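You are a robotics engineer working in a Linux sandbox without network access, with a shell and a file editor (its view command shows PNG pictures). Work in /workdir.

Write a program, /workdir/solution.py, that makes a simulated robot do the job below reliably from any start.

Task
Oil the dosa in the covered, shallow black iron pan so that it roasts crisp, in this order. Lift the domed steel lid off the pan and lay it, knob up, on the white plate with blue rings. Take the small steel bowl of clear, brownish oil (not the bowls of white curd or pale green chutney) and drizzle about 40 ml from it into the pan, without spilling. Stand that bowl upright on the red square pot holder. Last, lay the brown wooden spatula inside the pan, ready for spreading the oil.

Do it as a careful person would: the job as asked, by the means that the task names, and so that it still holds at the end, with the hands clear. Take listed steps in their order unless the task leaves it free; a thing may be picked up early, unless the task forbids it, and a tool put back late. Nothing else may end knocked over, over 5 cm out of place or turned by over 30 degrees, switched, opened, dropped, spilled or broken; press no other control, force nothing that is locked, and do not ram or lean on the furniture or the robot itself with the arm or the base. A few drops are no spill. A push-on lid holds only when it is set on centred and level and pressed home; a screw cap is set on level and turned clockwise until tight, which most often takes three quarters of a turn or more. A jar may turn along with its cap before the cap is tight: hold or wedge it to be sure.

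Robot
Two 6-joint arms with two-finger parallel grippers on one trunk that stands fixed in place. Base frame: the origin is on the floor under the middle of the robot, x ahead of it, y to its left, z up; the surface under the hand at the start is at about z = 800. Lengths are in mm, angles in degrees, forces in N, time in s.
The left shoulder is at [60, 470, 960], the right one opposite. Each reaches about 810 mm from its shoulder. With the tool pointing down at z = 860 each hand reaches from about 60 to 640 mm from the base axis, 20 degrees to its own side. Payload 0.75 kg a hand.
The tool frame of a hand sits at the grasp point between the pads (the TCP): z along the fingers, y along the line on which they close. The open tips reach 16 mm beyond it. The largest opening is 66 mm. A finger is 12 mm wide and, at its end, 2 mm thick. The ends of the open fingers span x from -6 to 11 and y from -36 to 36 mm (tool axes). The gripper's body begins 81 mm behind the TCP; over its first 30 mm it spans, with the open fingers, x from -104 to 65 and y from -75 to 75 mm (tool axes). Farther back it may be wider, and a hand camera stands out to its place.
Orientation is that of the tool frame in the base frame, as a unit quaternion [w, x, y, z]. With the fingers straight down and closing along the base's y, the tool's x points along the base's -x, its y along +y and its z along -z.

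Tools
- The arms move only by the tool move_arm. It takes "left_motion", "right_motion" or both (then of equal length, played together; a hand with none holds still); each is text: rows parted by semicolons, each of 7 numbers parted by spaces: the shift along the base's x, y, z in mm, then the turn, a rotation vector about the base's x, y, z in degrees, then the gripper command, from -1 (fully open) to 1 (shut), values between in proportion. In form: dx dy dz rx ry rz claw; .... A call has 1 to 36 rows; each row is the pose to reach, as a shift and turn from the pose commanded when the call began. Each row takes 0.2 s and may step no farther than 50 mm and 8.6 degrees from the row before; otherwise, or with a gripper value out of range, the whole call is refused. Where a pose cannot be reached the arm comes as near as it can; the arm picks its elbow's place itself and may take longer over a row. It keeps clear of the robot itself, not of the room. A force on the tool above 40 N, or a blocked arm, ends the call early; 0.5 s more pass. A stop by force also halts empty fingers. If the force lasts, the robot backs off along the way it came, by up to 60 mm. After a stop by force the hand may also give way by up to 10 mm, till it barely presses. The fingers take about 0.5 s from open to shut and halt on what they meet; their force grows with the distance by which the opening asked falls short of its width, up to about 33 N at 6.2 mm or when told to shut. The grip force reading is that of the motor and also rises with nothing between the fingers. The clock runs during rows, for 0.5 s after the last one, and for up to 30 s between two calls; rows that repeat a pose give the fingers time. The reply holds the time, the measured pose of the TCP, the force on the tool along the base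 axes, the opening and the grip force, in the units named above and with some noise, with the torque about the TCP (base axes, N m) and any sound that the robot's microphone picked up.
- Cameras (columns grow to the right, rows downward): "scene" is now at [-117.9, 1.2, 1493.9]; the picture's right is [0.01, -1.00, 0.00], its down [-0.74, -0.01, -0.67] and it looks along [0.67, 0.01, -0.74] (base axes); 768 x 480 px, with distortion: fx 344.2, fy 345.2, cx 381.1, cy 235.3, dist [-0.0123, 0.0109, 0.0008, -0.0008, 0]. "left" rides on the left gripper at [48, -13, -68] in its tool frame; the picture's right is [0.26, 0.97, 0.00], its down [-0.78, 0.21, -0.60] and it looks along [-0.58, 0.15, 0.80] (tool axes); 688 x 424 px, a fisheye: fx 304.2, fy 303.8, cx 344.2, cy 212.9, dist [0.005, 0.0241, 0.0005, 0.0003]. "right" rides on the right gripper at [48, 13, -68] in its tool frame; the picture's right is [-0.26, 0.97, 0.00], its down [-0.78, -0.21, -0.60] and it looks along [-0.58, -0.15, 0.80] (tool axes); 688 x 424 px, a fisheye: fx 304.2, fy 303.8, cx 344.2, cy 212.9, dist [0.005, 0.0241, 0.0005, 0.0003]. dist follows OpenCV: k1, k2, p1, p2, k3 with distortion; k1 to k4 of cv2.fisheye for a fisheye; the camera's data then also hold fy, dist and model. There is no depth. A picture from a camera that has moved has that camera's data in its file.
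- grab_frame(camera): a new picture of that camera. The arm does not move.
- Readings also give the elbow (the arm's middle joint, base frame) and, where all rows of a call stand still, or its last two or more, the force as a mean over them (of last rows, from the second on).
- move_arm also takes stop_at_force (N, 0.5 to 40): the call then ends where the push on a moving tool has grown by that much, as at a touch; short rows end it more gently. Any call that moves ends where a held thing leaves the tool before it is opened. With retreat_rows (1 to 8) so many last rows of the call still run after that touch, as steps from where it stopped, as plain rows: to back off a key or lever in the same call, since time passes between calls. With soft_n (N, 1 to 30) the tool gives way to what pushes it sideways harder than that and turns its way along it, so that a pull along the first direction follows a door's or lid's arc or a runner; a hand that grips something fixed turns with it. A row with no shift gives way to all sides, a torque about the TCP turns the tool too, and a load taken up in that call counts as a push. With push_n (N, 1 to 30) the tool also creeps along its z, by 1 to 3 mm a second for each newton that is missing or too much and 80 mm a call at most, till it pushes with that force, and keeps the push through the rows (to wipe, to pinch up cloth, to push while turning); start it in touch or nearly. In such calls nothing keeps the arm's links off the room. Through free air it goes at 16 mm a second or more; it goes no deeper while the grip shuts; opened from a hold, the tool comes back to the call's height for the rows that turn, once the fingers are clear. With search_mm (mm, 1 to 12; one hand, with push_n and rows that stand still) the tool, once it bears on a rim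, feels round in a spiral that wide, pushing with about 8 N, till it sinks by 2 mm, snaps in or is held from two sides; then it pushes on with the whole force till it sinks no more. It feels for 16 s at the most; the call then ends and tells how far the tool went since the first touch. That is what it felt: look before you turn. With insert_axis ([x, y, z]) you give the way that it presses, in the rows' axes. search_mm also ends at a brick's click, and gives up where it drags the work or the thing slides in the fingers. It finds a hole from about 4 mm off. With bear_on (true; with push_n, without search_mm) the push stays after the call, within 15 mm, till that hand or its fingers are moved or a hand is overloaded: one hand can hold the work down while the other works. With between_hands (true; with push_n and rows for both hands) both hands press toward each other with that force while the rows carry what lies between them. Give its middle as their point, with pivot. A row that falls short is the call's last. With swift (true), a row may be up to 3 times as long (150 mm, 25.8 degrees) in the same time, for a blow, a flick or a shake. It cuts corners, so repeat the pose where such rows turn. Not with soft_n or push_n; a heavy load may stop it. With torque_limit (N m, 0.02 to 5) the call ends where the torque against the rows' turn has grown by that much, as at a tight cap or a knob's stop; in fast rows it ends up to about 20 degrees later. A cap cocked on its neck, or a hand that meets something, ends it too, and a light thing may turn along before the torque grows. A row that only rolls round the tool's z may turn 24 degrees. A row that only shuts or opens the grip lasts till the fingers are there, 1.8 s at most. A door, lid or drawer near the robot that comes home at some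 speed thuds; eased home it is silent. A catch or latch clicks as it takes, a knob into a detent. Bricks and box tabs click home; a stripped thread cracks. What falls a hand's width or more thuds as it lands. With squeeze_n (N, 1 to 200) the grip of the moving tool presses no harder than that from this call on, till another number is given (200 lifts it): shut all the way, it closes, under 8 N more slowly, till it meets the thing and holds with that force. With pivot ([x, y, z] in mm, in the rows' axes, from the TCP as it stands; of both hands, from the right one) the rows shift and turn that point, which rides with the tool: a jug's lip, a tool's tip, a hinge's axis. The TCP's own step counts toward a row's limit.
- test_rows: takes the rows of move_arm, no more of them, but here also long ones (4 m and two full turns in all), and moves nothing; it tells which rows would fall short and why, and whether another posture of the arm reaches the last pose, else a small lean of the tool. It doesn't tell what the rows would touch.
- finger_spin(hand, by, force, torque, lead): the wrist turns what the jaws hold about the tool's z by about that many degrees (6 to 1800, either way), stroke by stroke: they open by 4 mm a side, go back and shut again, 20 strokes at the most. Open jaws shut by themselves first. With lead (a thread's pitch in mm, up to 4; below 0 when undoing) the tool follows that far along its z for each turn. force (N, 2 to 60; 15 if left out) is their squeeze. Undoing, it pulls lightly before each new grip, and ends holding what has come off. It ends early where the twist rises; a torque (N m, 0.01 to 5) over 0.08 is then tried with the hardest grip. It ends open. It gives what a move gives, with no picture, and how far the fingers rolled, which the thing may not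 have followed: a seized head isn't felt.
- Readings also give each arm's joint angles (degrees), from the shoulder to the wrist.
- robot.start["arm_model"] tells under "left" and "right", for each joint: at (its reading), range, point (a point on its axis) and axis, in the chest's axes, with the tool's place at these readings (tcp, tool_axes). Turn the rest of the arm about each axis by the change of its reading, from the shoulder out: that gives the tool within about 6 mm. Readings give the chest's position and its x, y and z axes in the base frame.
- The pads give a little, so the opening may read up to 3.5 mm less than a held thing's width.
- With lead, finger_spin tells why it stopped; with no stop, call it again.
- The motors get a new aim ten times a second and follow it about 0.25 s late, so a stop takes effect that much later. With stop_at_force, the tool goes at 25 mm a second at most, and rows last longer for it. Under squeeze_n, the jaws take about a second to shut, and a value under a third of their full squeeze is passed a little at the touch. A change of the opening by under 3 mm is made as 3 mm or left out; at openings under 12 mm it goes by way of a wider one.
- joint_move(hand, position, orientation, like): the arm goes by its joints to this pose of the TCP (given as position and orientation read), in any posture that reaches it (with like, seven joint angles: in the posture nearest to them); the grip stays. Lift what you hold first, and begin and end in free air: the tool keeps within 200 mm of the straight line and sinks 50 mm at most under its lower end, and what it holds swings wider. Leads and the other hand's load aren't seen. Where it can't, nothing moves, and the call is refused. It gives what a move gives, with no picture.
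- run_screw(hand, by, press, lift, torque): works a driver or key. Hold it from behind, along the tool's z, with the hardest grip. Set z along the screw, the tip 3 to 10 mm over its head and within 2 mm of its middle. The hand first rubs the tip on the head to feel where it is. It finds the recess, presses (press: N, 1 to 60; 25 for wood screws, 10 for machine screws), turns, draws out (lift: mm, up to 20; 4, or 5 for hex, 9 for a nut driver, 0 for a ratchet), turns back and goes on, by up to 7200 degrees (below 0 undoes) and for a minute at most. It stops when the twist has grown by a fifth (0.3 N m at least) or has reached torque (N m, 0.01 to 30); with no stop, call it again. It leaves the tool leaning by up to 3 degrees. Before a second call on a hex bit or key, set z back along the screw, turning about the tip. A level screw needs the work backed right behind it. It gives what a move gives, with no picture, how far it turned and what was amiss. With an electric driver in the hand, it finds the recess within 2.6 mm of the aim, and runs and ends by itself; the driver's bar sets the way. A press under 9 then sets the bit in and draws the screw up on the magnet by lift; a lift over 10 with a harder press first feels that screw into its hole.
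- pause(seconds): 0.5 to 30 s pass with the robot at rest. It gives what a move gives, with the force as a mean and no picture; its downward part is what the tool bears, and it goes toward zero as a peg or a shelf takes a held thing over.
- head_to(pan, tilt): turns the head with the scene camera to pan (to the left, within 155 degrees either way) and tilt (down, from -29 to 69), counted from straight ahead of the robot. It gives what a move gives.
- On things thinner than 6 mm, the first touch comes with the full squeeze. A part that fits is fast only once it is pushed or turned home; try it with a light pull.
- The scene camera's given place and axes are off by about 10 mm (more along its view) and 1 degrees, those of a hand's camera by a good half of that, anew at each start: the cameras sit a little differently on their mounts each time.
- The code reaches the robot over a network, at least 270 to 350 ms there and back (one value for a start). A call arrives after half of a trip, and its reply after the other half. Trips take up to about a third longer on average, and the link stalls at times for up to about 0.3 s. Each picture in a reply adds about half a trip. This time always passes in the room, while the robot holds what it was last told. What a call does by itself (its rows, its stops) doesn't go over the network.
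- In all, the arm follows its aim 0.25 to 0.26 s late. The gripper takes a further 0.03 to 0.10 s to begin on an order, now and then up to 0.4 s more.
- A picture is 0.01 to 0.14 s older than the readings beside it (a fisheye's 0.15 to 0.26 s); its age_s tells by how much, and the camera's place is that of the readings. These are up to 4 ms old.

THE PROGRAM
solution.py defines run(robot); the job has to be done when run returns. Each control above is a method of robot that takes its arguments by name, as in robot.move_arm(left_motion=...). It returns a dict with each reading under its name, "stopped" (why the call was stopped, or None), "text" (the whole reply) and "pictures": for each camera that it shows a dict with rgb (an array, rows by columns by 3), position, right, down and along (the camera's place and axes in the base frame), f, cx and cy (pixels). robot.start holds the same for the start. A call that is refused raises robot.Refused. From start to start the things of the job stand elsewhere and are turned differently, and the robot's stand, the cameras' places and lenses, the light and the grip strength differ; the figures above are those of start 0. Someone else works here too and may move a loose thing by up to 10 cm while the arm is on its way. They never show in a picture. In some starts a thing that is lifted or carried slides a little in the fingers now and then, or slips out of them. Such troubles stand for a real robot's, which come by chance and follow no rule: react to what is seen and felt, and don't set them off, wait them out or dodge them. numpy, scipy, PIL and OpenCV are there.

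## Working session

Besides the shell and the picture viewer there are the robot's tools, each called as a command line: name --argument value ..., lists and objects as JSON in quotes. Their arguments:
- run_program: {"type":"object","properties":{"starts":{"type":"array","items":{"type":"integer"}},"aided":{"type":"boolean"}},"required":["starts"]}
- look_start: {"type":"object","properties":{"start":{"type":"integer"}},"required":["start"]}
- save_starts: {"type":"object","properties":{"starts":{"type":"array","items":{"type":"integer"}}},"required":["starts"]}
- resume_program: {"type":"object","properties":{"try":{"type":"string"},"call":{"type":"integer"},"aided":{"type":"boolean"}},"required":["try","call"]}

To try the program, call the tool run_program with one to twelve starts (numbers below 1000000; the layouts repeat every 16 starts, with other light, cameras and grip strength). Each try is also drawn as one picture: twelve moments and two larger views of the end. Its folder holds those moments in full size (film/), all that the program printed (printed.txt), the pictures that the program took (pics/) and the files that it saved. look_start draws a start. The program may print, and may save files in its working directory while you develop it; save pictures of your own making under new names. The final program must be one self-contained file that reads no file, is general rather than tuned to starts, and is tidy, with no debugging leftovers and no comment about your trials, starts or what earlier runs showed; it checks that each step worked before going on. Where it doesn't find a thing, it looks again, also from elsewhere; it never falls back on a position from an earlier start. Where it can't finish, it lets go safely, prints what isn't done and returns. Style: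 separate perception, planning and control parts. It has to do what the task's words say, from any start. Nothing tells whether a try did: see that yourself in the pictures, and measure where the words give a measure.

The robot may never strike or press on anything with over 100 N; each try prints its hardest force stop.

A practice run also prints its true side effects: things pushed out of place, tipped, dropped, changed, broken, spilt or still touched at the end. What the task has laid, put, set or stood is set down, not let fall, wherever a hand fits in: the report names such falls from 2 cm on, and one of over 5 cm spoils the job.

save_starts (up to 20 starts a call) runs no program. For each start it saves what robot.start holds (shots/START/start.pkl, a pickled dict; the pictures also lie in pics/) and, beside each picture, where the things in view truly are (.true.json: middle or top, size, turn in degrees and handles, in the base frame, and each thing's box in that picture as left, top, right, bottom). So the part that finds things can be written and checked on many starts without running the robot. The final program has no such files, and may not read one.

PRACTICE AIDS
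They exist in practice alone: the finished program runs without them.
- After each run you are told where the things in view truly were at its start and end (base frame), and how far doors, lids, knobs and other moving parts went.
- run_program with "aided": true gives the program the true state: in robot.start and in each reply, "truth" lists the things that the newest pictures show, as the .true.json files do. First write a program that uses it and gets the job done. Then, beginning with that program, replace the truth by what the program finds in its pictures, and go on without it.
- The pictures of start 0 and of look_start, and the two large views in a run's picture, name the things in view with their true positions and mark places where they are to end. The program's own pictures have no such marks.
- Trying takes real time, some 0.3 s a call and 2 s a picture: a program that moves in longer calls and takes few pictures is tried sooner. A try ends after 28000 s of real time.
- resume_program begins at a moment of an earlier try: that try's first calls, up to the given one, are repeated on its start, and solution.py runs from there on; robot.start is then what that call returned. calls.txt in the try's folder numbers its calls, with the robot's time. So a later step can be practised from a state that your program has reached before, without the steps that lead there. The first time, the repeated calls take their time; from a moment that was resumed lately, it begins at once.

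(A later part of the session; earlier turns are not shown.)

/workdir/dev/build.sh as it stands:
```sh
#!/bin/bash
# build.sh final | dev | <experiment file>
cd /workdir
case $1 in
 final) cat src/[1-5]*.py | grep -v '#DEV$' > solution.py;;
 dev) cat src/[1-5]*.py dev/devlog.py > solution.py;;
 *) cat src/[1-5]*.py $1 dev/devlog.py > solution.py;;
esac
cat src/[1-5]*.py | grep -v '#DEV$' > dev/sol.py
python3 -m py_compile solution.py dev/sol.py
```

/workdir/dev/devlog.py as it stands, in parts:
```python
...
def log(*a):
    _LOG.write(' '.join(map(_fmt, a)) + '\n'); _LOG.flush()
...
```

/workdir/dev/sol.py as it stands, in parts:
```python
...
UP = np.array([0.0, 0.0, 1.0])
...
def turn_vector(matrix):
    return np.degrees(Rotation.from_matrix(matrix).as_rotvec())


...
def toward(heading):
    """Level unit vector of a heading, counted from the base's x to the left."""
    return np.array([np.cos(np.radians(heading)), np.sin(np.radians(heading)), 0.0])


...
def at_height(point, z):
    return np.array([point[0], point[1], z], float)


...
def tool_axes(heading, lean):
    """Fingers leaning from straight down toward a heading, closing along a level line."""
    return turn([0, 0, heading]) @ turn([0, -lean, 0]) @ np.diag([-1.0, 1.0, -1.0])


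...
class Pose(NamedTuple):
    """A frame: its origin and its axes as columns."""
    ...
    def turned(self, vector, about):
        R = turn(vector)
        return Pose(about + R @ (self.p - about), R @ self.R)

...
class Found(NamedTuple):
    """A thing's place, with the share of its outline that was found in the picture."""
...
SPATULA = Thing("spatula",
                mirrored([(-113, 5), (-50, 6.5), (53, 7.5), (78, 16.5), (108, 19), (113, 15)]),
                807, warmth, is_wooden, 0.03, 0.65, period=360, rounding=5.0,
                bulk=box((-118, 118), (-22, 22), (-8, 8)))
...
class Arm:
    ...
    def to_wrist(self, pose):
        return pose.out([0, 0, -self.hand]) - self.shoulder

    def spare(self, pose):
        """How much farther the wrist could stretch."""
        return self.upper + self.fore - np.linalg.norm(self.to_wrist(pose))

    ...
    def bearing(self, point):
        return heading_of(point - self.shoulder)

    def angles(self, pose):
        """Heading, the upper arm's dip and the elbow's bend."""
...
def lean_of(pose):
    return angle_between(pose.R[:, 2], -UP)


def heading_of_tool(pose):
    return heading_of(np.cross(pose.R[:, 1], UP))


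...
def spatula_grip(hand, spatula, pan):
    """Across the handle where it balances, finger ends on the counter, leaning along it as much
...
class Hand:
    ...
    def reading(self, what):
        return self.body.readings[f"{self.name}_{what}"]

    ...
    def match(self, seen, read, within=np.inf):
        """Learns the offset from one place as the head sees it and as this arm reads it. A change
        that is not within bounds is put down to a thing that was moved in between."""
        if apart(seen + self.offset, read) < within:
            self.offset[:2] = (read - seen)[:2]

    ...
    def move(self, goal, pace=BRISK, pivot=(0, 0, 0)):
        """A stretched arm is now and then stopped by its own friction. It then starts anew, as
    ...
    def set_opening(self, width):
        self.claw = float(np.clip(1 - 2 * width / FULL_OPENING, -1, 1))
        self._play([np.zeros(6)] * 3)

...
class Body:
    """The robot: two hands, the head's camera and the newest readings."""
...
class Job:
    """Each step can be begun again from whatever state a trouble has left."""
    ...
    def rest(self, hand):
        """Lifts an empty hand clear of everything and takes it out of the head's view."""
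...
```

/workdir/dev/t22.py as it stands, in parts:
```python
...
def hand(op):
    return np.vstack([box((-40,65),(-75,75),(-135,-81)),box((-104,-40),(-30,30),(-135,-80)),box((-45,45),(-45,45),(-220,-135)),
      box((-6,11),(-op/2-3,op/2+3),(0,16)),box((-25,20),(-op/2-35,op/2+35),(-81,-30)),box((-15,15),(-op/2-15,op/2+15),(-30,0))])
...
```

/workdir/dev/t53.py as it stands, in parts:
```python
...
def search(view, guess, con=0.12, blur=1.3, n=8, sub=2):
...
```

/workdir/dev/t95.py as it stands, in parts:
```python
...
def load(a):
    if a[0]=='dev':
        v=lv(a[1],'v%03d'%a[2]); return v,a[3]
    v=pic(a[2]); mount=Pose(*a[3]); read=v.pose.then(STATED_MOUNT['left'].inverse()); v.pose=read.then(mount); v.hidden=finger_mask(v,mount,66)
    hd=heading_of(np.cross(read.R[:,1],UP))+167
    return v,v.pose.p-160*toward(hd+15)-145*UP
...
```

run_program --starts '[3005]' --aided true

```text
start 3005: the program ran to its end; ended at 587 s after 278 calls; force stops 0; side effects: none; picture: runs/042_start3005/film.png
truly, at the start (base frame, mm): steel pan lid middle [400.0, 50.0, 852.0], turned -90.0 degrees; dinner plate middle [380.0, 370.0, 812.0], turned -90.0 degrees; steel oil bowl middle [688.0, -116.0, 831.0], turned -90.0 degrees; iron dosa pan middle [400.0, 50.0, 813.0], turned -90.0 degrees; pot holder middle [419.0, -252.0, 806.0], turned -150.0 degrees; wooden spatula middle [236.0, -394.0, 807.0], turned 75.0 degrees; right burner knob middle [588.0, 76.0, 881.0], turned to 0.0 degrees (shut 0.0, open 170.0); middle burner knob middle [588.0, 307.0, 881.0], turned to 0.0 degrees (shut 0.0, open 170.0); oil spoon middle [565.0, -150.0, 807.0], turned 82.0 degrees
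truly, at the end (base frame, mm): steel pan lid middle [380.0, 370.0, 851.0], turned -90.0 degrees; dinner plate middle [380.0, 370.0, 812.0], turned -90.0 degrees; steel oil bowl middle [412.0, -234.0, 841.0], turned -73.0 degrees; iron dosa pan middle [400.0, 50.0, 813.0], turned -90.0 degrees; pot holder middle [421.0, -253.0, 806.0], turned -149.0 degrees; wooden spatula middle [236.0, -394.0, 807.0], turned 75.0 degrees; iron turner middle [260.0, 541.0, 804.0], turned -90.0 degrees; dish cloth middle [303.0, -653.0, 801.0], its own corners [[224.0, -568.0, 801.0], [219.0, -727.0, 801.0], [378.0, -734.0, 801.0], [383.0, -575.0, 801.0]], 100% lying open; left burner knob middle [588.0, 533.0, 881.0], turned to 0.0 degrees (shut 0.0, open 170.0); lid middle [690.0, -345.0, 1079.0], turned 180.0 degrees; middle burner knob middle [588.0, 307.0, 881.0], turned to 0.0 degrees (shut 0.0, open 170.0); paprika jar middle [690.0, -345.0, 1045.0], turned 180.0 degrees; tongs middle [565.0, -595.0, 815.0], turned -90.0 degrees; lid middle [685.0, -345.0, 957.0], turned 180.0 degrees; cinnamon jar middle [685.0, -345.0, 923.0], turned 180.0 degrees; chilli middle [450.0, -750.0, 810.0], turned -80.0 degrees
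truly, parts that move: right burner knob turns from 0 (shut) to 170 (open) degrees: 0 at the start, 0 to 0 on the way, 0 at the end; middle burner knob turns from 0 (shut) to 170 (open) degrees: 0 at the start, 0 to 0 on the way, 0 at the end; left burner knob turns from 0 (shut) to 170 (open) degrees: 0 at the start, 0 to 0 on the way, 0 at the end; top right drawers drawer slides from 0 (shut) to 475 (open) mm: 0 at the start, 0 to 0 on the way, 0 at the end; second right drawers drawer slides from 0 (shut) to 475 (open) mm: 0 at the start, 0 to 0 on the way, 0 at the end; right pot cupboard door turns from 0 (shut) to 108 (open) degrees: 0 at the start, 0 to 0 on the way, 0 at the end
Trouble: the fingers missed the spatula.
Trouble: the fingers missed the spatula.
Trouble: the fingers missed the spatula.
Trouble: the fingers missed the spatula.
Trouble: the fingers missed the spatula.
Trouble: the fingers missed the spatula.
Not done: lay the spatula in the pan
```

```bash
cd /workdir && cp dev/final_b.py solution.py && grep -n -m1 "located spatula" runs/042_start3005/log.txt && awk '/located spatula/{c++} c>=1&&c<=2' runs/042_start3005/log.txt | cut -c1-190; grep -E "^mount|head ahead" runs/042_start3005/log.txt
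```

```text
234:located spatula <[ 250.2 -396.1  807. ] tilt [0. 0.] sup 0.98 yaw 75>
located spatula <[ 250.2 -396.1  807. ] tilt [0. 0.] sup 0.98 yaw 75>
  #161 move r 16 t 352.4 [206.7, -482.1, 992.6] hd 74.8 lean 21.4 yz -0.3 F [2.0, 1.5, 3.6] w 65.7 0.1 q [-33, -39, 139, 20, 87, -110] 
  #162 pic right ('steel oil', [412.0, -234.0, 841.0], 1) ('wooden sp', [236.0, -394.0, 807.0], 0)
sighted spatula <[ 231.1 -414.4  806.2] tilt [ 0.1 -0.9] sup 1.00 yaw 73>
  #163 move r 3 t 356.2 [205.8, -481.9, 991.9] hd 74.9 lean 21.5 yz -0.0 F [1.0, 1.4, 3.5] w 39.9 0.0 q [-33, -39, 139, 20, 87, -110] 
  #164 move r 9 t 358.9 [219.4, -454.7, 886.8] hd 73.1 lean 22.1 yz 0.4 F [-0.7, -3.9, 7.6] w 39.9 0.0 q [-22, -28, 155, 26, 58, -110] 
  #165 pic right ('steel oil', [412.0, -234.0, 841.0], 1) ('wooden sp', [236.0, -394.0, 807.0], 0)
homing spatula <[ 233.  -410.1  805.1] tilt [0.8 1.6] sup 0.97 yaw 73>
  #166 move r 6 t 362.4 [235.4, -405.0, 849.1] hd 73.7 lean 22.0 yz 0.4 F [2.0, -2.6, 8.3] w 39.9 0.1 q [-3, -18, 158, 34, 40, -103] 
  #167 pic right ('steel oil', [412.0, -234.0, 841.0], 1) ('wooden sp', [236.0, -394.0, 807.0], 0)
homing spatula <[ 233.5 -404.6  807.5] tilt [0.8 2. ] sup 0.99 yaw 73>
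  #168 move r 4 t 365.3 [235.0, -398.7, 833.5] hd 72.9 lean 22.0 yz 0.3 F [2.4, -3.1, 7.9] w 39.9 0.0 q [0, -14, 160, 39, 35, -106] 
  #169 move r 3 t 366.3 [234.7, -398.7, 833.3] hd 72.9 lean 22.0 yz 0.3 F [1.2, -2.6, 8.7] w 39.9 0.1 q [0, -14, 160, 39, 35, -106] 
  #170 move r 2 t 367.5 [234.3, -398.7, 833.1] hd 73.0 lean 22.0 yz 0.5 F [1.5, -2.4, 8.3] w 39.9 0.1 q [0, -14, 160, 39, 35, -106] 
  #171 move r 2 t 368.7 [234.0, -398.7, 832.9] hd 73.0 lean 22.0 yz 0.5 F [-0.2, -2.6, 7.6] w 39.9 0.0 q [0, -14, 160, 39, 35, -106] 
  #172 move r 2 t 369.9 [233.8, -398.7, 832.8] hd 73.0 lean 22.0 yz 0.5 F [0.0, -1.6, 6.6] w 39.9 0.1 q [0, -14, 160, 39, 35, -106] 
  #173 move r 2 t 371.1 [232.4, -399.1, 832.4] hd 73.1 lean 21.7 yz 0.8 F [3.2, 1.9, -5.8] w 39.9 0.1 q [0, -14, 160, 39, 35, -105] 
  #174 move r 2 t 372.4 [233.3, -399.6, 836.1] hd 73.1 lean 21.8 yz 0.2 F [1.3, 1.2, -11.9] w 39.9 0.1 q [0, -16, 160, 38, 36, -104] 
  #175 move r 3 t 374.0 [233.2, -399.7, 836.4] hd 73.2 lean 21.9 yz 0.3 F [-0.3, -0.5, -11.8] w 0.0 24.0 q [0, -16, 160, 38, 36, -104] 
  #176 move r 3 t 376.4 [233.2, -399.9, 836.4] hd 73.2 lean 21.8 yz 0.3 F [2.0, 0.1, -3.8] w 39.9 0.1 q [0, -16, 160, 38, 36, -104] 
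TROUBLE the fingers missed the spatula
  #177 move r 10 t 379.3 [236.0, -399.1, 887.8] hd 73.4 lean 22.2 yz 0.3 F [1.4, 2.3, -12.2] w 39.9 0.0 q [-1, -27, 154, 28, 50, -92] 
  #178 move r 16 t 383.3 [307.4, -459.9, 1114.0] hd -0.2 lean 18.6 yz 0.3 F [-7.2, -3.0, -11.0] w 66.1 0.0 q [3, -32, 111, -1, 82, 3] 
  #179 pic scene ('steel oil', [412.0, -234.0, 841.0], 1) ('wooden sp', [236.0, -394.0, 807.0], 0)
followed pan with the dosa <[410.6  54.8 806. ] tilt [-0.2 -0. ] sup 0.94 yaw 0>
  #180 pic scene ('steel oil', [412.0, -234.0, 841.0], 1) ('wooden sp', [236.0, -394.0, 807.0], 0)
located spatula <[ 250.4 -396.   807. ] tilt [-0.  0.] sup 0.97 yaw 75>
  #181 move r 17 t 392.7 [210.5, -496.6, 993.6] hd 74.8 lean 22.3 yz 0.7 F [1.9, 1.6, 4.5] w 66.1 0.1 q [-37, -36, 137, 20, 88, -114] 
  #182 pic right ('steel oil', [412.0, -234.0, 841.0], 1) ('wooden sp', [236.0, -394.0, 807.0], 0)
sighted spatula <[ 231.4 -418.8  804.1] tilt [-0.6 -0.1] sup 0.99 yaw 73>
  #183 move r 3 t 396.2 [209.4, -496.7, 992.8] hd 75.0 lean 22.4 yz 0.8 F [1.1, 0.2, 2.7] w 39.9 0.0 q [-37, -36, 138, 20, 88, -115] 
  #184 move r 10 t 399.0 [216.9, -455.4, 887.1] hd 73.4 lean 21.2 yz -0.1 F [0.1, -1.4, 9.0] w 39.9 0.0 q [-22, -29, 156, 25, 58, -110] 
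  #185 pic right ('steel oil', [412.0, -234.0, 841.0], 1) ('wooden sp', [236.0, -394.0, 807.0], 0)
homing spatula <[ 232.5 -410.3  804.3] tilt [0.9 1.4] sup 0.95 yaw 73>
  #186 move r 6 t 402.6 [234.1, -405.0, 848.0] hd 73.2 lean 21.2 yz -0.2 F [2.1, -2.7, 8.8] w 39.9 0.1 q [-1, -19, 159, 33, 39, -101] 
  #187 pic right ('steel oil', [412.0, -234.0, 841.0], 1) ('wooden sp', [236.0, -394.0, 807.0], 0)
homing spatula <[ 232.7 -404.7  808.8] tilt [1.8 2.5] sup 0.99 yaw 73>
  #188 move r 4 t 405.6 [235.4, -398.3, 834.6] hd 72.9 lean 21.3 yz -0.1 F [1.6, -2.9, 8.2] w 39.9 0.2 q [1, -15, 160, 38, 34, -103] 
  #189 move r 3 t 406.8 [235.5, -398.0, 832.1] hd 72.9 lean 21.3 yz -0.1 F [2.5, -2.2, 7.7] w 39.9 0.0 q [1, -14, 160, 38, 34, -104] 
  #190 move r 2 t 408.1 [235.0, -398.0, 831.9] hd 73.0 lean 21.2 yz -0.1 F [2.6, -2.0, 7.2] w 39.9 0.0 q [1, -14, 160, 38, 34, -104] 
  #191 move r 2 t 409.3 [234.8, -398.0, 832.0] hd 73.0 lean 21.2 yz -0.1 F [1.1, -1.0, 5.8] w 39.9 0.1 q [1, -14, 160, 38, 34, -104] 
  #192 move r 2 t 410.5 [234.5, -398.0, 831.8] hd 72.9 lean 21.2 yz 0.1 F [2.1, -1.5, 6.8] w 39.9 0.1 q [1, -14, 160, 38, 34, -104] 
  #193 move r 2 t 411.7 [232.5, -398.4, 831.3] hd 73.0 lean 20.8 yz 0.6 F [2.8, 2.2, -8.1] w 39.9 0.0 q [1, -14, 160, 38, 34, -103] 
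  #194 move r 2 t 412.9 [234.8, -398.6, 835.8] hd 73.1 lean 21.5 yz -0.4 F [0.3, 0.3, -11.5] w 39.9 0.0 q [1, -16, 160, 38, 35, -104] 
  #195 move r 3 t 414.6 [235.7, -399.0, 837.0] hd 73.2 lean 21.5 yz -0.7 F [1.7, 1.9, -11.1] w 0.0 23.8 q [1, -16, 160, 37, 35, -104] 
  #196 move r 3 t 417.0 [235.5, -399.4, 836.9] hd 73.5 lean 21.3 yz -0.8 F [2.8, 0.7, -3.6] w 39.9 0.0 q [1, -16, 160, 37, 35, -104] 
TROUBLE the fingers missed the spatula
  #197 move r 10 t 419.8 [236.6, -398.3, 886.4] hd 73.0 lean 21.7 yz -0.4 F [0.9, 2.4, -12.2] w 39.9 0.1 q [1, -27, 155, 28, 49, -90] 
  #198 move r 16 t 423.8 [306.7, -459.6, 1115.2] hd -0.1 lean 19.2 yz 0.7 F [-7.0, -1.3, -10.3] w 66.1 0.2 q [3, -33, 112, 0, 82, 3] 
  #199 pic scene ('steel oil', [412.0, -234.0, 841.0], 1) ('wooden sp', [236.0, -394.0, 807.0], 0)
followed pan with the dosa <[410.6  54.8 806. ] tilt [-0.2 -0. ] sup 0.95 yaw 0>
  #200 pic scene ('steel oil', [412.0, -234.0, 841.0], 1) ('wooden sp', [236.0, -394.0, 807.0], 0)
mount left [-8.7  6.5 13.5] 1.0
mount right [-5.5  2.1  0.2] 1.0
head ahead 6.17
```

```bash
cd /workdir && cat > dev/t119.py <<'EOF'
import json,pickle,numpy as np
from sol import *
np.set_printoptions(precision=1,suppress=True,linewidth=200)
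class R: pass
for s in range(16):
    r=R(); r.start=pickle.load(open(f'/workdir/shots/{s}/start.pkl','rb'))
    body=Body(r); h=body.right
    if s==0:
        print(r.start['arm_model']['right']['range'], h.arm.upper,h.arm.fore,h.arm.hand,h.arm.shoulder)
        print('angles at start', h.arm.angles(h.pose), h.reading('joint angles'))
    d=json.load(open(f'/workdir/shots/{s}/pics/000_scene.true.json'))
    T={t['name']:t for t in d['things']}
    pan=np.array(T['iron dosa pan']['centre']); sp=T['wooden spatula']
    f=Found(np.array(sp['centre']),UP,1,sp['yaw'],SPATULA)
    g=spatula_grip(h,f,pan)
    out=[]
    for lean in (18,12,6,0):
        p=Pose(g.p,tool_axes(heading_of_tool(g),lean)); q=Pose(at_height(pan,840),tool_axes(h.arm.bearing(pan),lean))
        out.append((lean,round(h.arm.angles(p)[2]),round(h.arm.spare(q))))
    print(s,sp['centre'][:2],sp['yaw'],'pan',pan[:2],'hd',round(heading_of_tool(g)),'lean',round(lean_of(g)),'bend',h.arm.angles(g)[2].round(1),'d',np.linalg.norm(h.arm.to_wrist(g)).round(),out)
EOF
PYTHONPATH=dev:$PYTHONPATH OMP_NUM_THREADS=1 python3 dev/t119.py; python3 - <<'EOF'
import re,glob
for f in sorted(glob.glob('/workdir/runs/*/log.txt')):
    m=0
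    for l in open(f):
        g=re.search(r'move r .* q \[(.*?)\]',l)
        if g:
            q=[int(x) for x in g.group(1).split(',')]
            if len(q)==6: m=max(m,q[2])
    if m>=153: print(f.split('/')[3],m,end='; ')
EOF
```

```text
[[-175.0, 175.0], [-104.0, 70.0], [0.0, 0.0], [2.0, 178.0], [-175.0, 175.0], [-105.0, 126.0], [-175.0, 175.0]] 305.8526769541179 300.03436469844587 199.81213676851567 [  59.9 -470.1  960.1]
angles at start [ 52.1 -61.1  61. ] [52.1, 17.6, 0.0, 72.2, 0.0, 90.8, 51.9]
0 [303.0, -297.0] -121.0 pan [450.  50.] hd 59 lean 27 bend 139.2 d 211.0 [(18, 134, 13), (12, 130, -7), (6, 126, -28), (0, 122, -49)]
1 [234.0, -386.0] 90.0 pan [400. -50.] hd 90 lean 18 bend 144.9 d 183.0 [(18, 145, 122), (12, 144, 101), (6, 142, 80), (0, 141, 60)]
2 [298.0, -419.0] -72.0 pan [450.   0.] hd 108 lean 18 bend 128.1 d 265.0 [(18, 128, 52), (12, 129, 32), (6, 130, 11), (0, 131, -10)]
3 [266.0, -354.0] -74.0 pan [400.   0.] hd 106 lean 18 bend 134.2 d 236.0 [(18, 134, 83), (12, 134, 62), (6, 134, 41), (0, 133, 20)]
4 [260.0, -321.0] 93.0 pan [400.   0.] hd 93 lean 18 bend 135.7 d 229.0 [(18, 136, 83), (12, 134, 62), (6, 132, 41), (0, 129, 20)]
5 [280.0, -329.0] -90.0 pan [400.   0.] hd 90 lean 18 bend 134.2 d 236.0 [(18, 134, 83), (12, 133, 62), (6, 131, 41), (0, 129, 20)]
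6 [287.0, -403.0] 79.0 pan [400.   0.] hd 79 lean 18 bend 137.0 d 222.0 [(18, 137, 83), (12, 136, 62), (6, 134, 41), (0, 132, 20)]
7 [271.0, -416.0] 103.0 pan [400.   0.] hd 103 lean 18 bend 135.7 d 229.0 [(18, 136, 83), (12, 136, 62), (6, 136, 41), (0, 136, 20)]
8 [272.0, -348.0] 64.0 pan [400.   0.] hd 64 lean 18 bend 140.2 d 206.0 [(18, 140, 83), (12, 137, 62), (6, 134, 41), (0, 130, 21)]
9 [280.0, -329.0] -90.0 pan [400.   0.] hd 90 lean 18 bend 134.2 d 236.0 [(18, 134, 83), (12, 133, 62), (6, 131, 41), (0, 129, 20)]
10 [244.0, -430.0] -84.0 pan [400.   0.] hd 96 lean 18 bend 141.5 d 200.0 [(18, 141, 83), (12, 142, 62), (6, 142, 41), (0, 142, 20)]
11 [235.0, -301.0] -103.0 pan [400.  50.] hd 77 lean 19 bend 143.3 d 191.0 [(18, 143, 42), (12, 140, 21), (6, 136, 0), (0, 133, -20)]
12 [269.0, -364.0] -72.0 pan [400.   0.] hd 108 lean 18 bend 133.5 d 239.0 [(18, 133, 83), (12, 134, 62), (6, 134, 41), (0, 133, 20)]
13 [236.0, -394.0] 75.0 pan [400.  50.] hd 75 lean 19 bend 147.7 d 169.0 [(18, 147, 42), (12, 145, 21), (6, 143, 0), (0, 141, -21)]
14 [256.0, -470.0] 66.0 pan [400. -50.] hd 66 lean 18 bend 144.0 d 187.0 [(18, 144, 122), (12, 143, 101), (6, 142, 80), (0, 140, 60)]
15 [226.0, -210.0] 96.0 pan [400.  50.] hd 96 lean 19 bend 127.3 d 269.0 [(18, 127, 42), (12, 124, 21), (6, 120, 0), (0, 117, -21)]
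008_start17 153; 008_start24 153; 015_start24 156; 016_start24 155; 017_start26 153; 020_start33 157; 020_start41 158; 023_start33 156; 024_start48 158; 024_start56 155; 024_start58 153; 024_start59 156; 027_start33 157; 027_start43 156; 028_start33 157; 028_start43 156; 031_start1008 159; 034_start2001 157; 036_start2001 156; 039_start2026 155; 040_start2001 155; 042_start3005 160; 
```

```bash
cd /workdir && cat > dev/e28.py <<'EOF'
# practice experiment: what does test_rows say near the shoulder
def run(robot):
    job = Job(robot); hand = job.right
    job.rest(hand)
    hand.move(Pose(np.array([260.0, -400, 900]), tool_axes(73, 20)))
    def ask(p, hd, lean):
        goal = Pose(np.array(p, float), tool_axes(hd, lean)); s = hand.pose
        row = np.r_[goal.p - s.p, turn_vector(goal.R @ s.R.T), -1]
        r = robot._r.test_rows(right_motion=' '.join(f'{v:.2f}' for v in row))
        return hand.arm.angles(goal)[2], np.linalg.norm(hand.arm.to_wrist(goal)), r
    first = True
    for y in (-330, -400, -470, -540):
        for hd in (20, 50, 73, 100, 130):
            for lean in (22, 8):
                for x in (270, 250, 235, 220, 205, 190, 170, 150):
                    b, d, r = ask([x, y, 820], hd, lean)
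                    if first: log({k: v for k, v in r.items() if k != 'pictures'}); first = False
                    log(x, y, hd, lean, 'bend', b, 'd', d, r['text'].replace('\n', ' ')[:260])
EOF
dev/build.sh dev/e28.py
```

```text
(no output)
```

run_program --starts '[3005]' --aided true

```text
start 3005: the program ran to its end; ended at 107 s after 322 calls; force stops 0; side effects: none; picture: runs/043_start3005/film.png
truly, at the start (base frame, mm): steel pan lid middle [400.0, 50.0, 852.0], turned -90.0 degrees; dinner plate middle [380.0, 370.0, 812.0], turned -90.0 degrees; steel oil bowl middle [688.0, -116.0, 831.0], turned -90.0 degrees; iron dosa pan middle [400.0, 50.0, 813.0], turned -90.0 degrees; pot holder middle [419.0, -252.0, 806.0], turned -150.0 degrees; wooden spatula middle [236.0, -394.0, 807.0], turned 75.0 degrees; right burner knob middle [588.0, 76.0, 881.0], turned to 0.0 degrees (shut 0.0, open 170.0); middle burner knob middle [588.0, 307.0, 881.0], turned to 0.0 degrees (shut 0.0, open 170.0); oil spoon middle [565.0, -150.0, 807.0], turned 82.0 degrees
truly, at the end (base frame, mm): steel pan lid middle [400.0, 50.0, 852.0], turned -90.0 degrees; dinner plate middle [380.0, 370.0, 812.0], turned -90.0 degrees; steel oil bowl middle [688.0, -116.0, 831.0], turned -90.0 degrees; iron dosa pan middle [400.0, 50.0, 813.0], turned -90.0 degrees; pot holder middle [419.0, -252.0, 806.0], turned -150.0 degrees; wooden spatula middle [236.0, -394.0, 807.0], turned 75.0 degrees; dish cloth middle [303.0, -653.0, 801.0], its own corners [[224.0, -568.0, 801.0], [219.0, -727.0, 801.0], [378.0, -734.0, 801.0], [383.0, -575.0, 801.0]], 100% lying open; right burner knob middle [588.0, 76.0, 881.0], turned to 0.0 degrees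 (shut 0.0, open 170.0); top right drawers drawer middle [441.0, -600.0, 688.0], slid to 0.0 (shut 0.0, open 475.0); middle burner knob middle [588.0, 307.0, 881.0], turned to 0.0 degrees (shut 0.0, open 170.0); tongs middle [565.0, -595.0, 815.0], turned -90.0 degrees; oil spoon middle [565.0, -150.0, 807.0], turned 82.0 degrees; second right drawers drawer middle [441.0, -600.0, 566.0], slid to 0.0 (shut 0.0, open 475.0); cinnamon jar middle [685.0, -345.0, 923.0], turned 180.0 degrees; lid middle [685.0, -345.0, 957.0], turned 180.0 degrees
truly, parts that move: right burner knob turns from 0 (shut) to 170 (open) degrees: 0 at the start, 0 to 0 on the way, 0 at the end; middle burner knob turns from 0 (shut) to 170 (open) degrees: 0 at the start, 0 to 0 on the way, 0 at the end; top right drawers drawer slides from 0 (shut) to 475 (open) mm: 0 at the start, 0 to 0 on the way, 0 at the end; second right drawers drawer slides from 0 (shut) to 475 (open) mm: 0 at the start, 0 to 0 on the way, 0 at the end
```

```bash
cd /workdir && cp dev/final_b.py solution.py && L=runs/043_start3005/log.txt && grep -v '^  #' $L | head -3 | cut -c1-500; grep -E '^[0-9]+ -400 73 ' $L | cut -c1-330; grep -E '^[0-9]+ -' $L | sed -E 's/^[0-9]+ -[0-9]+ [0-9]+ [0-9]+ bend [0-9.]+ d [0-9.]+ //; s/[-0-9.]+/N/g' | sort | uniq -c | sort -rn | head
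```

```text
{'stopped': None, 'text': 'every row is in reach', 'every row is in reach': '', 'truth': [{'name': 'steel pan lid', 'centre': [400.0, 50.0, 852.0], 'size': [232.0, 232.0, 64.0], 'yaw': -90.0, 'tilt': 0, 'foot_top_z': [820.0, 884.0]}, {'name': 'dinner plate', 'centre': [380.0, 370.0, 812.0], 'size': [260.0, 260.0, 24.0], 'yaw': -90.0, 'tilt': 0, 'foot_top_z': [800.0, 824.0]}, {'name': 'steel oil bowl', 'centre': [688.0, -116.0, 831.0], 'size': [96.0, 94.0, 62.0], 'yaw': -90.0, 'tilt': 0, 'foot_to
270 -330 20 22 bend 144.23 d 186.11 every row is in reach
250 -330 20 22 bend 147.11 d 171.61 every row is in reach
270 -400 73 22 bend 142.77 d 193.46 every row is in reach
250 -400 73 22 bend 146.62 d 174.07 every row is in reach
235 -400 73 22 bend 149.46 d 159.63 right hand would fall short: row 1 (row 1: the arm would meet the robot's body; short by 10.0 mm and 0.0 degrees; no clear posture reaches the last pose from here; it does with the tool turned by [-14.0, 4.0, 0.0] degrees about the base axes)
220 -400 73 22 bend 152.27 d 145.3 right hand would fall short: row 1 (row 1: the arm would meet the robot's body; short by 27.0 mm and 1.0 degrees; no clear posture reaches the last pose from here; it does with the tool turned by [-14.0, 25.0, 8.0] degrees about the base axes)
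205 -400 73 22 bend 155.02 d 131.13 right hand would fall short: row 1 (row 1: the arm would meet the robot's body; short by 42.0 mm and 1.0 degrees; no clear posture reaches the last pose from here)
190 -400 73 22 bend 157.73 d 117.15 right hand would fall short: row 1 (row 1: the arm would meet the robot's body; short by 53.0 mm and 1.0 degrees; no clear posture reaches the last pose from here)
170 -400 73 22 bend 161.22 d 99.0 right hand would fall short: row 1 (row 1: the arm would meet the robot's body; short by 67.0 mm and 1.0 degrees; no clear posture reaches the last pose from here)
150 -400 73 22 bend 164.54 d 81.7 right hand would fall short: row 1 (row 1: the arm would meet the robot's body; short by 83.0 mm and 2.0 degrees; no clear posture reaches the last pose from here)
270 -400 73 8 bend 138.56 d 214.39 every row is in reach
250 -400 73 8 bend 142.33 d 195.68 every row is in reach
235 -400 73 8 bend 145.09 d 181.82 every row is in reach
220 -400 73 8 bend 147.79 d 168.16 right hand would fall short: row 1 (row 1: the arm would meet the robot's body; short by 18.0 mm and 3.0 degrees; no clear posture reaches the last pose from here; it does with the tool turned by [-14.0, 26.0, 3.0] degrees about the base axes)
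205 -400 73 8 bend 150.42 d 154.74 right hand would fall short: row 1 (row 1: the arm would meet the robot's body; short by 34.0 mm and 5.0 degrees; no clear posture reaches the last pose from here)
190 -400 73 8 bend 152.98 d 141.65 right hand would fall short: row 1 (row 1: the arm would meet the robot's body; short by 48.0 mm and 6.0 degrees; no clear posture reaches the last pose from here)
170 -400 73 8 bend 156.24 d 124.86 right hand would fall short: row 1 (row 1: the arm would meet the robot's body; short by 63.0 mm and 7.0 degrees; no clear posture reaches the last pose from here)
150 -400 73 8 bend 159.27 d 109.15 right hand would fall short: row 1 (row 1: the arm would meet the robot's body; short by 78.0 mm and 7.0 degrees; no clear posture reaches the last pose from here)
    155 right hand would fall short: row N (row N: the arm would meet the robot's body; short by N mm and N degrees; no clear posture reaches the last pose from here)
    116 every row is in reach
     49 right hand would fall short: row N (row N: the arm would meet the robot's body; short by N mm and N degrees; no clear posture reaches the last pose from here; it does with the tool turned by [N, N, N] degrees about the base axes)
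```

```bash
cd /workdir && python3 - <<'EOF'
import re,collections
T=collections.defaultdict(list)
for l in open('/workdir/runs/043_start3005/log.txt'):
    m=re.match(r'(\d+) (-\d+) (\d+) (\d+) bend ([\d.]+) d ([\d.]+) (.*)',l)
    if m:
        x,y,hd,lean=map(int,m.groups()[:4]); s=re.search(r'short by ([\d.]+)',m.group(7))
        T[y,hd,lean].append((x,float(s.group(1)) if s else 0, float(m.group(6))))
for k,v in T.items(): print(k,' '.join(f'{x}:{s:.0f}(d{d:.0f})' for x,s,d in v))
EOF
```

```text
(-330, 20, 22) 270:0(d186) 250:0(d172) 235:0(d162) 220:0(d152) 205:20(d144) 190:44(d137) 170:63(d129) 150:78(d125)
(-330, 20, 8) 270:0(d233) 250:0(d217) 235:0(d206) 220:0(d196) 205:13(d186) 190:34(d176) 170:58(d166) 150:66(d156)
(-330, 50, 22) 270:0(d187) 250:0(d170) 235:0(d158) 220:15(d146) 205:29(d135) 190:42(d125) 170:61(d113) 150:70(d103)
(-330, 50, 8) 270:0(d233) 250:0(d217) 235:0(d205) 220:11(d194) 205:29(d183) 190:43(d173) 170:59(d161) 150:65(d150)
(-330, 73, 22) 270:0(d205) 250:0(d187) 235:0(d174) 220:18(d161) 205:33(d148) 190:47(d136) 170:61(d120) 150:67(d107)
(-330, 73, 8) 270:0(d239) 250:0(d222) 235:0(d210) 220:15(d198) 205:31(d187) 190:47(d176) 170:60(d163) 150:66(d151)
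(-330, 100, 22) 270:0(d237) 250:0(d218) 235:0(d204) 220:11(d191) 205:31(d177) 190:46(d164) 170:60(d147) 150:76(d131)
(-330, 100, 8) 270:0(d249) 250:0(d232) 235:0(d220) 220:11(d208) 205:30(d196) 190:45(d185) 170:60(d171) 150:66(d158)
(-330, 130, 22) 270:0(d275) 250:0(d256) 235:0(d242) 220:0(d228) 205:26(d215) 190:46(d201) 170:62(d184) 150:73(d167)
(-330, 130, 8) 270:0(d263) 250:0(d246) 235:0(d234) 220:0(d221) 205:27(d210) 190:45(d198) 170:62(d184) 150:70(d170)
(-400, 20, 22) 270:0(d153) 250:9(d135) 235:22(d122) 220:31(d110) 205:39(d98) 190:47(d87) 170:59(d75) 150:71(d66)
(-400, 20, 8) 270:0(d202) 250:0(d184) 235:0(d171) 220:12(d158) 205:25(d145) 190:35(d133) 170:50(d118) 150:62(d105)
(-400, 50, 22) 270:0(d169) 250:0(d149) 235:7(d135) 220:18(d121) 205:37(d108) 190:49(d94) 170:65(d78) 150:80(d63)
(-400, 50, 8) 270:0(d206) 250:0(d188) 235:0(d174) 220:8(d161) 205:24(d148) 190:37(d135) 170:55(d119) 150:72(d104)
(-400, 73, 22) 270:0(d193) 250:0(d174) 235:10(d160) 220:27(d145) 205:42(d131) 190:53(d117) 170:67(d99) 150:83(d82)
(-400, 73, 8) 270:0(d214) 250:0(d196) 235:0(d182) 220:18(d168) 205:34(d155) 190:48(d142) 170:63(d125) 150:78(d109)
(-400, 100, 22) 270:0(d228) 250:0(d208) 235:0(d193) 220:15(d179) 205:34(d164) 190:49(d150) 170:66(d131) 150:82(d112)
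(-400, 100, 8) 270:0(d226) 250:0(d208) 235:0(d194) 220:11(d180) 205:31(d166) 190:46(d153) 170:62(d135) 150:79(d119)
(-400, 130, 22) 270:0(d262) 250:0(d243) 235:0(d228) 220:0(d213) 205:21(d199) 190:39(d184) 170:59(d165) 150:78(d146)
(-400, 130, 8) 270:0(d240) 250:0(d221) 235:0(d207) 220:0(d193) 205:22(d180) 190:37(d166) 170:59(d148) 150:78(d132)
(-470, 20, 22) 270:0(d149) 250:20(d130) 235:33(d117) 220:43(d104) 205:56(d91) 190:68(d79) 170:84(d65) 150:98(d55)
(-470, 20, 8) 270:0(d193) 250:0(d174) 235:6(d160) 220:24(d146) 205:41(d132) 190:57(d119) 170:75(d102) 150:90(d87)
(-470, 50, 22) 270:0(d178) 250:0(d160) 235:25(d146) 220:47(d134) 205:61(d121) 190:71(d110) 170:85(d96) 150:99(d84)
(-470, 50, 8) 270:0(d202) 250:0(d183) 235:0(d169) 220:37(d155) 205:52(d141) 190:65(d128) 170:80(d111) 150:94(d95)
(-470, 73, 22) 270:0(d206) 250:0(d188) 235:22(d175) 220:40(d162) 205:53(d149) 190:67(d137) 170:83(d122) 150:98(d109)
(-470, 73, 8) 270:0(d212) 250:0(d193) 235:6(d179) 220:30(d165) 205:50(d151) 190:64(d137) 170:81(d120) 150:96(d104)
(-470, 100, 22) 270:0(d239) 250:0(d221) 235:0(d207) 220:24(d193) 205:47(d180) 190:61(d167) 170:79(d150) 150:97(d134)
(-470, 100, 8) 270:0(d224) 250:0(d205) 235:0(d191) 220:21(d177) 205:44(d163) 190:57(d149) 170:79(d131) 150:96(d114)
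(-470, 130, 22) 270:0(d268) 250:0(d249) 235:0(d235) 220:0(d220) 205:30(d206) 190:51(d192) 170:70(d174) 150:88(d156)
(-470, 130, 8) 270:0(d236) 250:0(d217) 235:0(d202) 220:16(d188) 205:39(d174) 190:55(d160) 170:72(d142) 150:89(d124)
(-540, 20, 22) 270:0(d175) 250:0(d160) 235:28(d149) 220:62(d139) 205:80(d129) 190:97(d121) 170:115(d113) 150:130(d108)
(-540, 20, 8) 270:0(d208) 250:0(d191) 235:0(d178) 220:37(d166) 205:62(d154) 190:83(d143) 170:103(d129) 150:122(d117)
(-540, 50, 22) 270:0(d211) 250:0(d196) 235:48(d185) 220:76(d175) 205:89(d166) 190:97(d158) 170:111(d149) 150:128(d141)
(-540, 50, 8) 270:0(d220) 250:0(d203) 235:0(d191) 220:62(d178) 205:79(d167) 190:92(d156) 170:106(d142) 150:125(d130)
(-540, 73, 22) 270:0(d240) 250:0(d224) 235:0(d213) 220:66(d203) 205:88(d193) 190:99(d184) 170:112(d173) 150:125(d163)
(-540, 73, 8) 270:0(d231) 250:0(d214) 235:0(d201) 220:50(d189) 205:81(d177) 190:93(d166) 170:108(d152) 150:123(d139)
(-540, 100, 22) 270:0(d269) 250:0(d253) 235:0(d241) 220:14(d229) 205:60(d218) 190:92(d208) 170:109(d194) 150:125(d182)
(-540, 100, 8) 270:0(d243) 250:0(d225) 235:0(d212) 220:33(d200) 205:62(d188) 190:92(d176) 170:106(d161) 150:121(d148)
(-540, 130, 22) 270:0(d291) 250:0(d274) 235:0(d261) 220:0(d248) 205:39(d236) 190:76(d224) 170:98(d208) 150:120(d193)
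(-540, 130, 8) 270:0(d252) 250:0(d234) 235:0(d221) 220:3(d208) 205:64(d195) 190:80(d183) 170:100(d167) 150:120(d153)
```

```bash
cd /workdir; grep -h "^MOVED" runs/*/log.txt | grep -E "spatula|holder|plate" | awk '{$2=""; print}' | sort | uniq | cut -c1-130 | head -30; cat > dev/e28.py <<'EOF'
# practice experiment: what does test_rows say near the shoulder
def run(robot):
    job = Job(robot); hand = job.right
    job.rest(hand)
    hand.move(Pose(np.array([260.0, -400, 900]), tool_axes(73, 20)))
    hand.set_opening(40)
    def ask(p, hd, lean, roll, claw):
        goal = Pose(np.array(p, float), tool_axes(hd, lean)).turned(roll * toward(hd), np.array(p, float) - 10 * UP); s = hand.pose
        row = np.r_[goal.p - s.p, turn_vector(goal.R @ s.R.T), claw]
        return 'short' not in robot._r.test_rows(right_motion=' '.join(f'{v:.2f}' for v in row))['text']
    def least(y, hd, lean, roll, claw, z=816):
        lo, hi = 170, 266
        for _ in range(5):
            m = (lo + hi) / 2
            if ask([m, y, z], hd, lean, roll, claw): hi = m
            else: lo = m
        return int(hi)
    for y in (-250, -400, -470):
        for hd in (55, 75, 90, 110):
            log('Y', y, 'hd', hd, *[f'lean {lean}: ' + str([least(y, hd, lean, roll, -0.2) for roll in (0, 8, 16, 24)]) for lean in (20, 6)])
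    log('Y claw', [least(-400, 75, 20, 0, c) for c in (-1, -0.2, 0.3, 1)], 'z', [least(-400, 75, 20, 0, -0.2, z) for z in (806, 816, 826, 850, 880)])
EOF
dev/build.sh dev/e28.py
```

```text
MOVED  dinner plate [363.0, 623.0, 831.0] [359.0, 666.0, 830.0] -84.0 -82.0
MOVED  dinner plate [368.0, 582.0, 831.0] [363.0, 623.0, 831.0] -84.0 -84.0
MOVED  dinner plate [371.0, 541.0, 830.0] [368.0, 582.0, 831.0] -84.0 -84.0
MOVED  dinner plate [375.0, 496.0, 831.0] [371.0, 541.0, 830.0] -85.0 -84.0
MOVED  dinner plate [378.0, 417.0, 830.0] [376.0, 455.0, 830.0] -87.0 -87.0
MOVED  dinner plate [378.0, 456.0, 830.0] [375.0, 496.0, 831.0] -86.0 -85.0
MOVED  dinner plate [379.0, 339.0, 834.0] [378.0, 365.0, 833.0] -89.0 -89.0
MOVED  dinner plate [380.0, 270.0, 812.0] [380.0, 279.0, 815.0] -90.0 -89.0
MOVED  dinner plate [380.0, 274.0, 827.0] [380.0, 296.0, 831.0] -90.0 -89.0
MOVED  dinner plate [380.0, 296.0, 831.0] [379.0, 339.0, 834.0] -89.0 -89.0
MOVED  dinner plate [380.0, 365.0, 829.0] [378.0, 417.0, 830.0] -88.0 -87.0
MOVED  pot holder [379.0, -613.0, 806.0] [384.0, -597.0, 806.0] 22.0 24.0
MOVED  pot holder [384.0, -597.0, 806.0] [390.0, -574.0, 806.0] 24.0 27.0
MOVED  pot holder [390.0, -574.0, 806.0] [397.0, -552.0, 806.0] 27.0 32.0
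MOVED  pot holder [390.0, -593.0, 806.0] [379.0, -612.0, 806.0] 24.0 22.0
MOVED  pot holder [397.0, -552.0, 806.0] [405.0, -535.0, 806.0] 32.0 39.0
MOVED  pot holder [399.0, -574.0, 806.0] [390.0, -593.0, 806.0] 26.0 24.0
MOVED  pot holder [405.0, -535.0, 806.0] [413.0, -520.0, 806.0] 39.0 43.0
MOVED  pot holder [408.0, -560.0, 806.0] [399.0, -574.0, 806.0] 27.0 26.0
MOVED  pot holder [409.0, -623.0, 806.0] [412.0, -606.0, 806.0] 36.0 38.0
MOVED  pot holder [411.0, -423.0, 806.0] [415.0, -432.0, 806.0] -96.0 -91.0
MOVED  pot holder [412.0, -606.0, 806.0] [416.0, -579.0, 806.0] 38.0 41.0
MOVED  pot holder [413.0, -520.0, 806.0] [420.0, -498.0, 806.0] 43.0 48.0
MOVED  pot holder [415.0, -432.0, 806.0] [425.0, -447.0, 806.0] -91.0 -88.0
MOVED  pot holder [415.0, -542.0, 806.0] [408.0, -560.0, 806.0] 29.0 27.0
MOVED  pot holder [416.0, -579.0, 806.0] [419.0, -558.0, 806.0] 41.0 45.0
MOVED  pot holder [416.0, -606.0, 806.0] [409.0, -623.0, 806.0] 38.0 36.0
MOVED  pot holder [419.0, -558.0, 806.0] [422.0, -531.0, 806.0] 45.0 48.0
MOVED  pot holder [420.0, -498.0, 806.0] [425.0, -479.0, 806.0] 48.0 51.0
MOVED  pot holder [422.0, -531.0, 806.0] [426.0, -512.0, 806.0] 48.0 51.0
```

run_program --starts '[3005]' --aided true

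```text
start 3005: the program ran to its end; ended at 172 s after 528 calls; force stops 0; side effects: none; picture: runs/044_start3005/film.png
truly, at the start (base frame, mm): steel pan lid middle [400.0, 50.0, 852.0], turned -90.0 degrees; dinner plate middle [380.0, 370.0, 812.0], turned -90.0 degrees; steel oil bowl middle [688.0, -116.0, 831.0], turned -90.0 degrees; iron dosa pan middle [400.0, 50.0, 813.0], turned -90.0 degrees; pot holder middle [419.0, -252.0, 806.0], turned -150.0 degrees; wooden spatula middle [236.0, -394.0, 807.0], turned 75.0 degrees; right burner knob middle [588.0, 76.0, 881.0], turned to 0.0 degrees (shut 0.0, open 170.0); middle burner knob middle [588.0, 307.0, 881.0], turned to 0.0 degrees (shut 0.0, open 170.0); oil spoon middle [565.0, -150.0, 807.0], turned 82.0 degrees
truly, at the end (base frame, mm): steel pan lid middle [400.0, 50.0, 852.0], turned -90.0 degrees; dinner plate middle [380.0, 370.0, 812.0], turned -90.0 degrees; steel oil bowl middle [688.0, -116.0, 831.0], turned -90.0 degrees; iron dosa pan middle [400.0, 50.0, 813.0], turned -90.0 degrees; pot holder middle [419.0, -252.0, 806.0], turned -150.0 degrees; wooden spatula middle [236.0, -394.0, 807.0], turned 75.0 degrees; dish cloth middle [303.0, -653.0, 801.0], its own corners [[224.0, -568.0, 801.0], [219.0, -727.0, 801.0], [378.0, -734.0, 801.0], [383.0, -575.0, 801.0]], 100% lying open; right burner knob middle [588.0, 76.0, 881.0], turned to 0.0 degrees (shut 0.0, open 170.0); top right drawers drawer middle [441.0, -600.0, 688.0], slid to 0.0 (shut 0.0, open 475.0); middle burner knob middle [588.0, 307.0, 881.0], turned to 0.0 degrees (shut 0.0, open 170.0); tongs middle [565.0, -595.0, 815.0], turned -90.0 degrees; oil spoon middle [565.0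, -150.0, 807.0], turned 82.0 degrees; second right drawers drawer middle [441.0, -600.0, 566.0], slid to 0.0 (shut 0.0, open 475.0); cinnamon jar middle [685.0, -345.0, 923.0], turned 180.0 degrees; lid middle [685.0, -345.0, 957.0], turned 180.0 degrees
truly, parts that move: right burner knob turns from 0 (shut) to 170 (open) degrees: 0 at the start, 0 to 0 on the way, 0 at the end; middle burner knob turns from 0 (shut) to 170 (open) degrees: 0 at the start, 0 to 0 on the way, 0 at the end; top right drawers drawer slides from 0 (shut) to 475 (open) mm: 0 at the start, 0 to 0 on the way, 0 at the end; second right drawers drawer slides from 0 (shut) to 475 (open) mm: 0 at the start, 0 to 0 on the way, 0 at the end
```

```bash
cd /workdir && cp dev/final_b.py solution.py && grep '^Y' runs/044_start3005/log.txt; grep -h "^MOVED" runs/*/log.txt | grep -E "spatula" | awk '{$2=""; print}' | sort | uniq | cut -c1-130 | head -30; grep -h -B1 -A0 "sighted spatula" runs/*/log.txt | grep -o "('wooden sp', \[[^]]*\]" | sort | uniq -c | sort -k4 | head -12
```

```text
Y -250 hd 55 lean 20: [227, 218, 212, 209] lean 6: [221, 215, 209, 206]
Y -250 hd 75 lean 20: [224, 218, 212, 206] lean 6: [221, 215, 209, 206]
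Y -250 hd 90 lean 20: [218, 212, 209, 203] lean 6: [215, 212, 206, 203]
Y -250 hd 110 lean 20: [215, 209, 206, 203] lean 6: [218, 212, 206, 203]
Y -400 hd 55 lean 20: [233, 224, 215, 209] lean 6: [218, 212, 209, 206]
Y -400 hd 75 lean 20: [242, 230, 212, 206] lean 6: [224, 212, 206, 206]
Y -400 hd 90 lean 20: [239, 224, 206, 203] lean 6: [233, 215, 206, 203]
Y -400 hd 110 lean 20: [227, 209, 203, 203] lean 6: [227, 209, 206, 203]
Y -470 hd 55 lean 20: [248, 233, 221, 215] lean 6: [236, 218, 212, 206]
Y -470 hd 75 lean 20: [251, 236, 221, 206] lean 6: [239, 224, 209, 203]
Y -470 hd 90 lean 20: [242, 227, 209, 203] lean 6: [239, 221, 206, 203]
Y -470 hd 110 lean 20: [233, 215, 206, 203] lean 6: [236, 218, 206, 203]
Y claw [242, 242, 242, 242] z [245, 242, 239, 215, 191]
MOVED  wooden spatula [271.0, -416.0, 807.0] [335.0, -421.0, 807.0] 103.0 97.0
MOVED  wooden spatula [272.0, -348.0, 807.0] [282.0, -406.0, 807.0] 64.0 60.0
MOVED  wooden spatula [298.0, -419.0, 807.0] [314.0, -477.0, 807.0] -72.0 -72.0
MOVED  wooden spatula [298.0, -419.0, 807.0] [368.0, -359.0, 807.0] -72.0 -64.0
MOVED  wooden spatula [303.0, -297.0, 807.0] [365.0, -300.0, 807.0] -121.0 -114.0
      1 ('wooden sp', [226.0, -210.0, 807.0]
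      3 ('wooden sp', [234.0, -386.0, 807.0]
      3 ('wooden sp', [235.0, -301.0, 807.0]
      6 ('wooden sp', [236.0, -394.0, 807.0]
      1 ('wooden sp', [244.0, -430.0, 807.0]
      1 ('wooden sp', [244.0, -431.0, 807.0]
      1 ('wooden sp', [262.0, -417.0, 807.0]
      1 ('wooden sp', [265.0, -417.0, 807.0]
      1 ('wooden sp', [266.0, -354.0, 807.0]
      1 ('wooden sp', [269.0, -364.0, 807.0]
      4 ('wooden sp', [271.0, -416.0, 807.0]
      7 ('wooden sp', [272.0, -348.0, 807.0]
```

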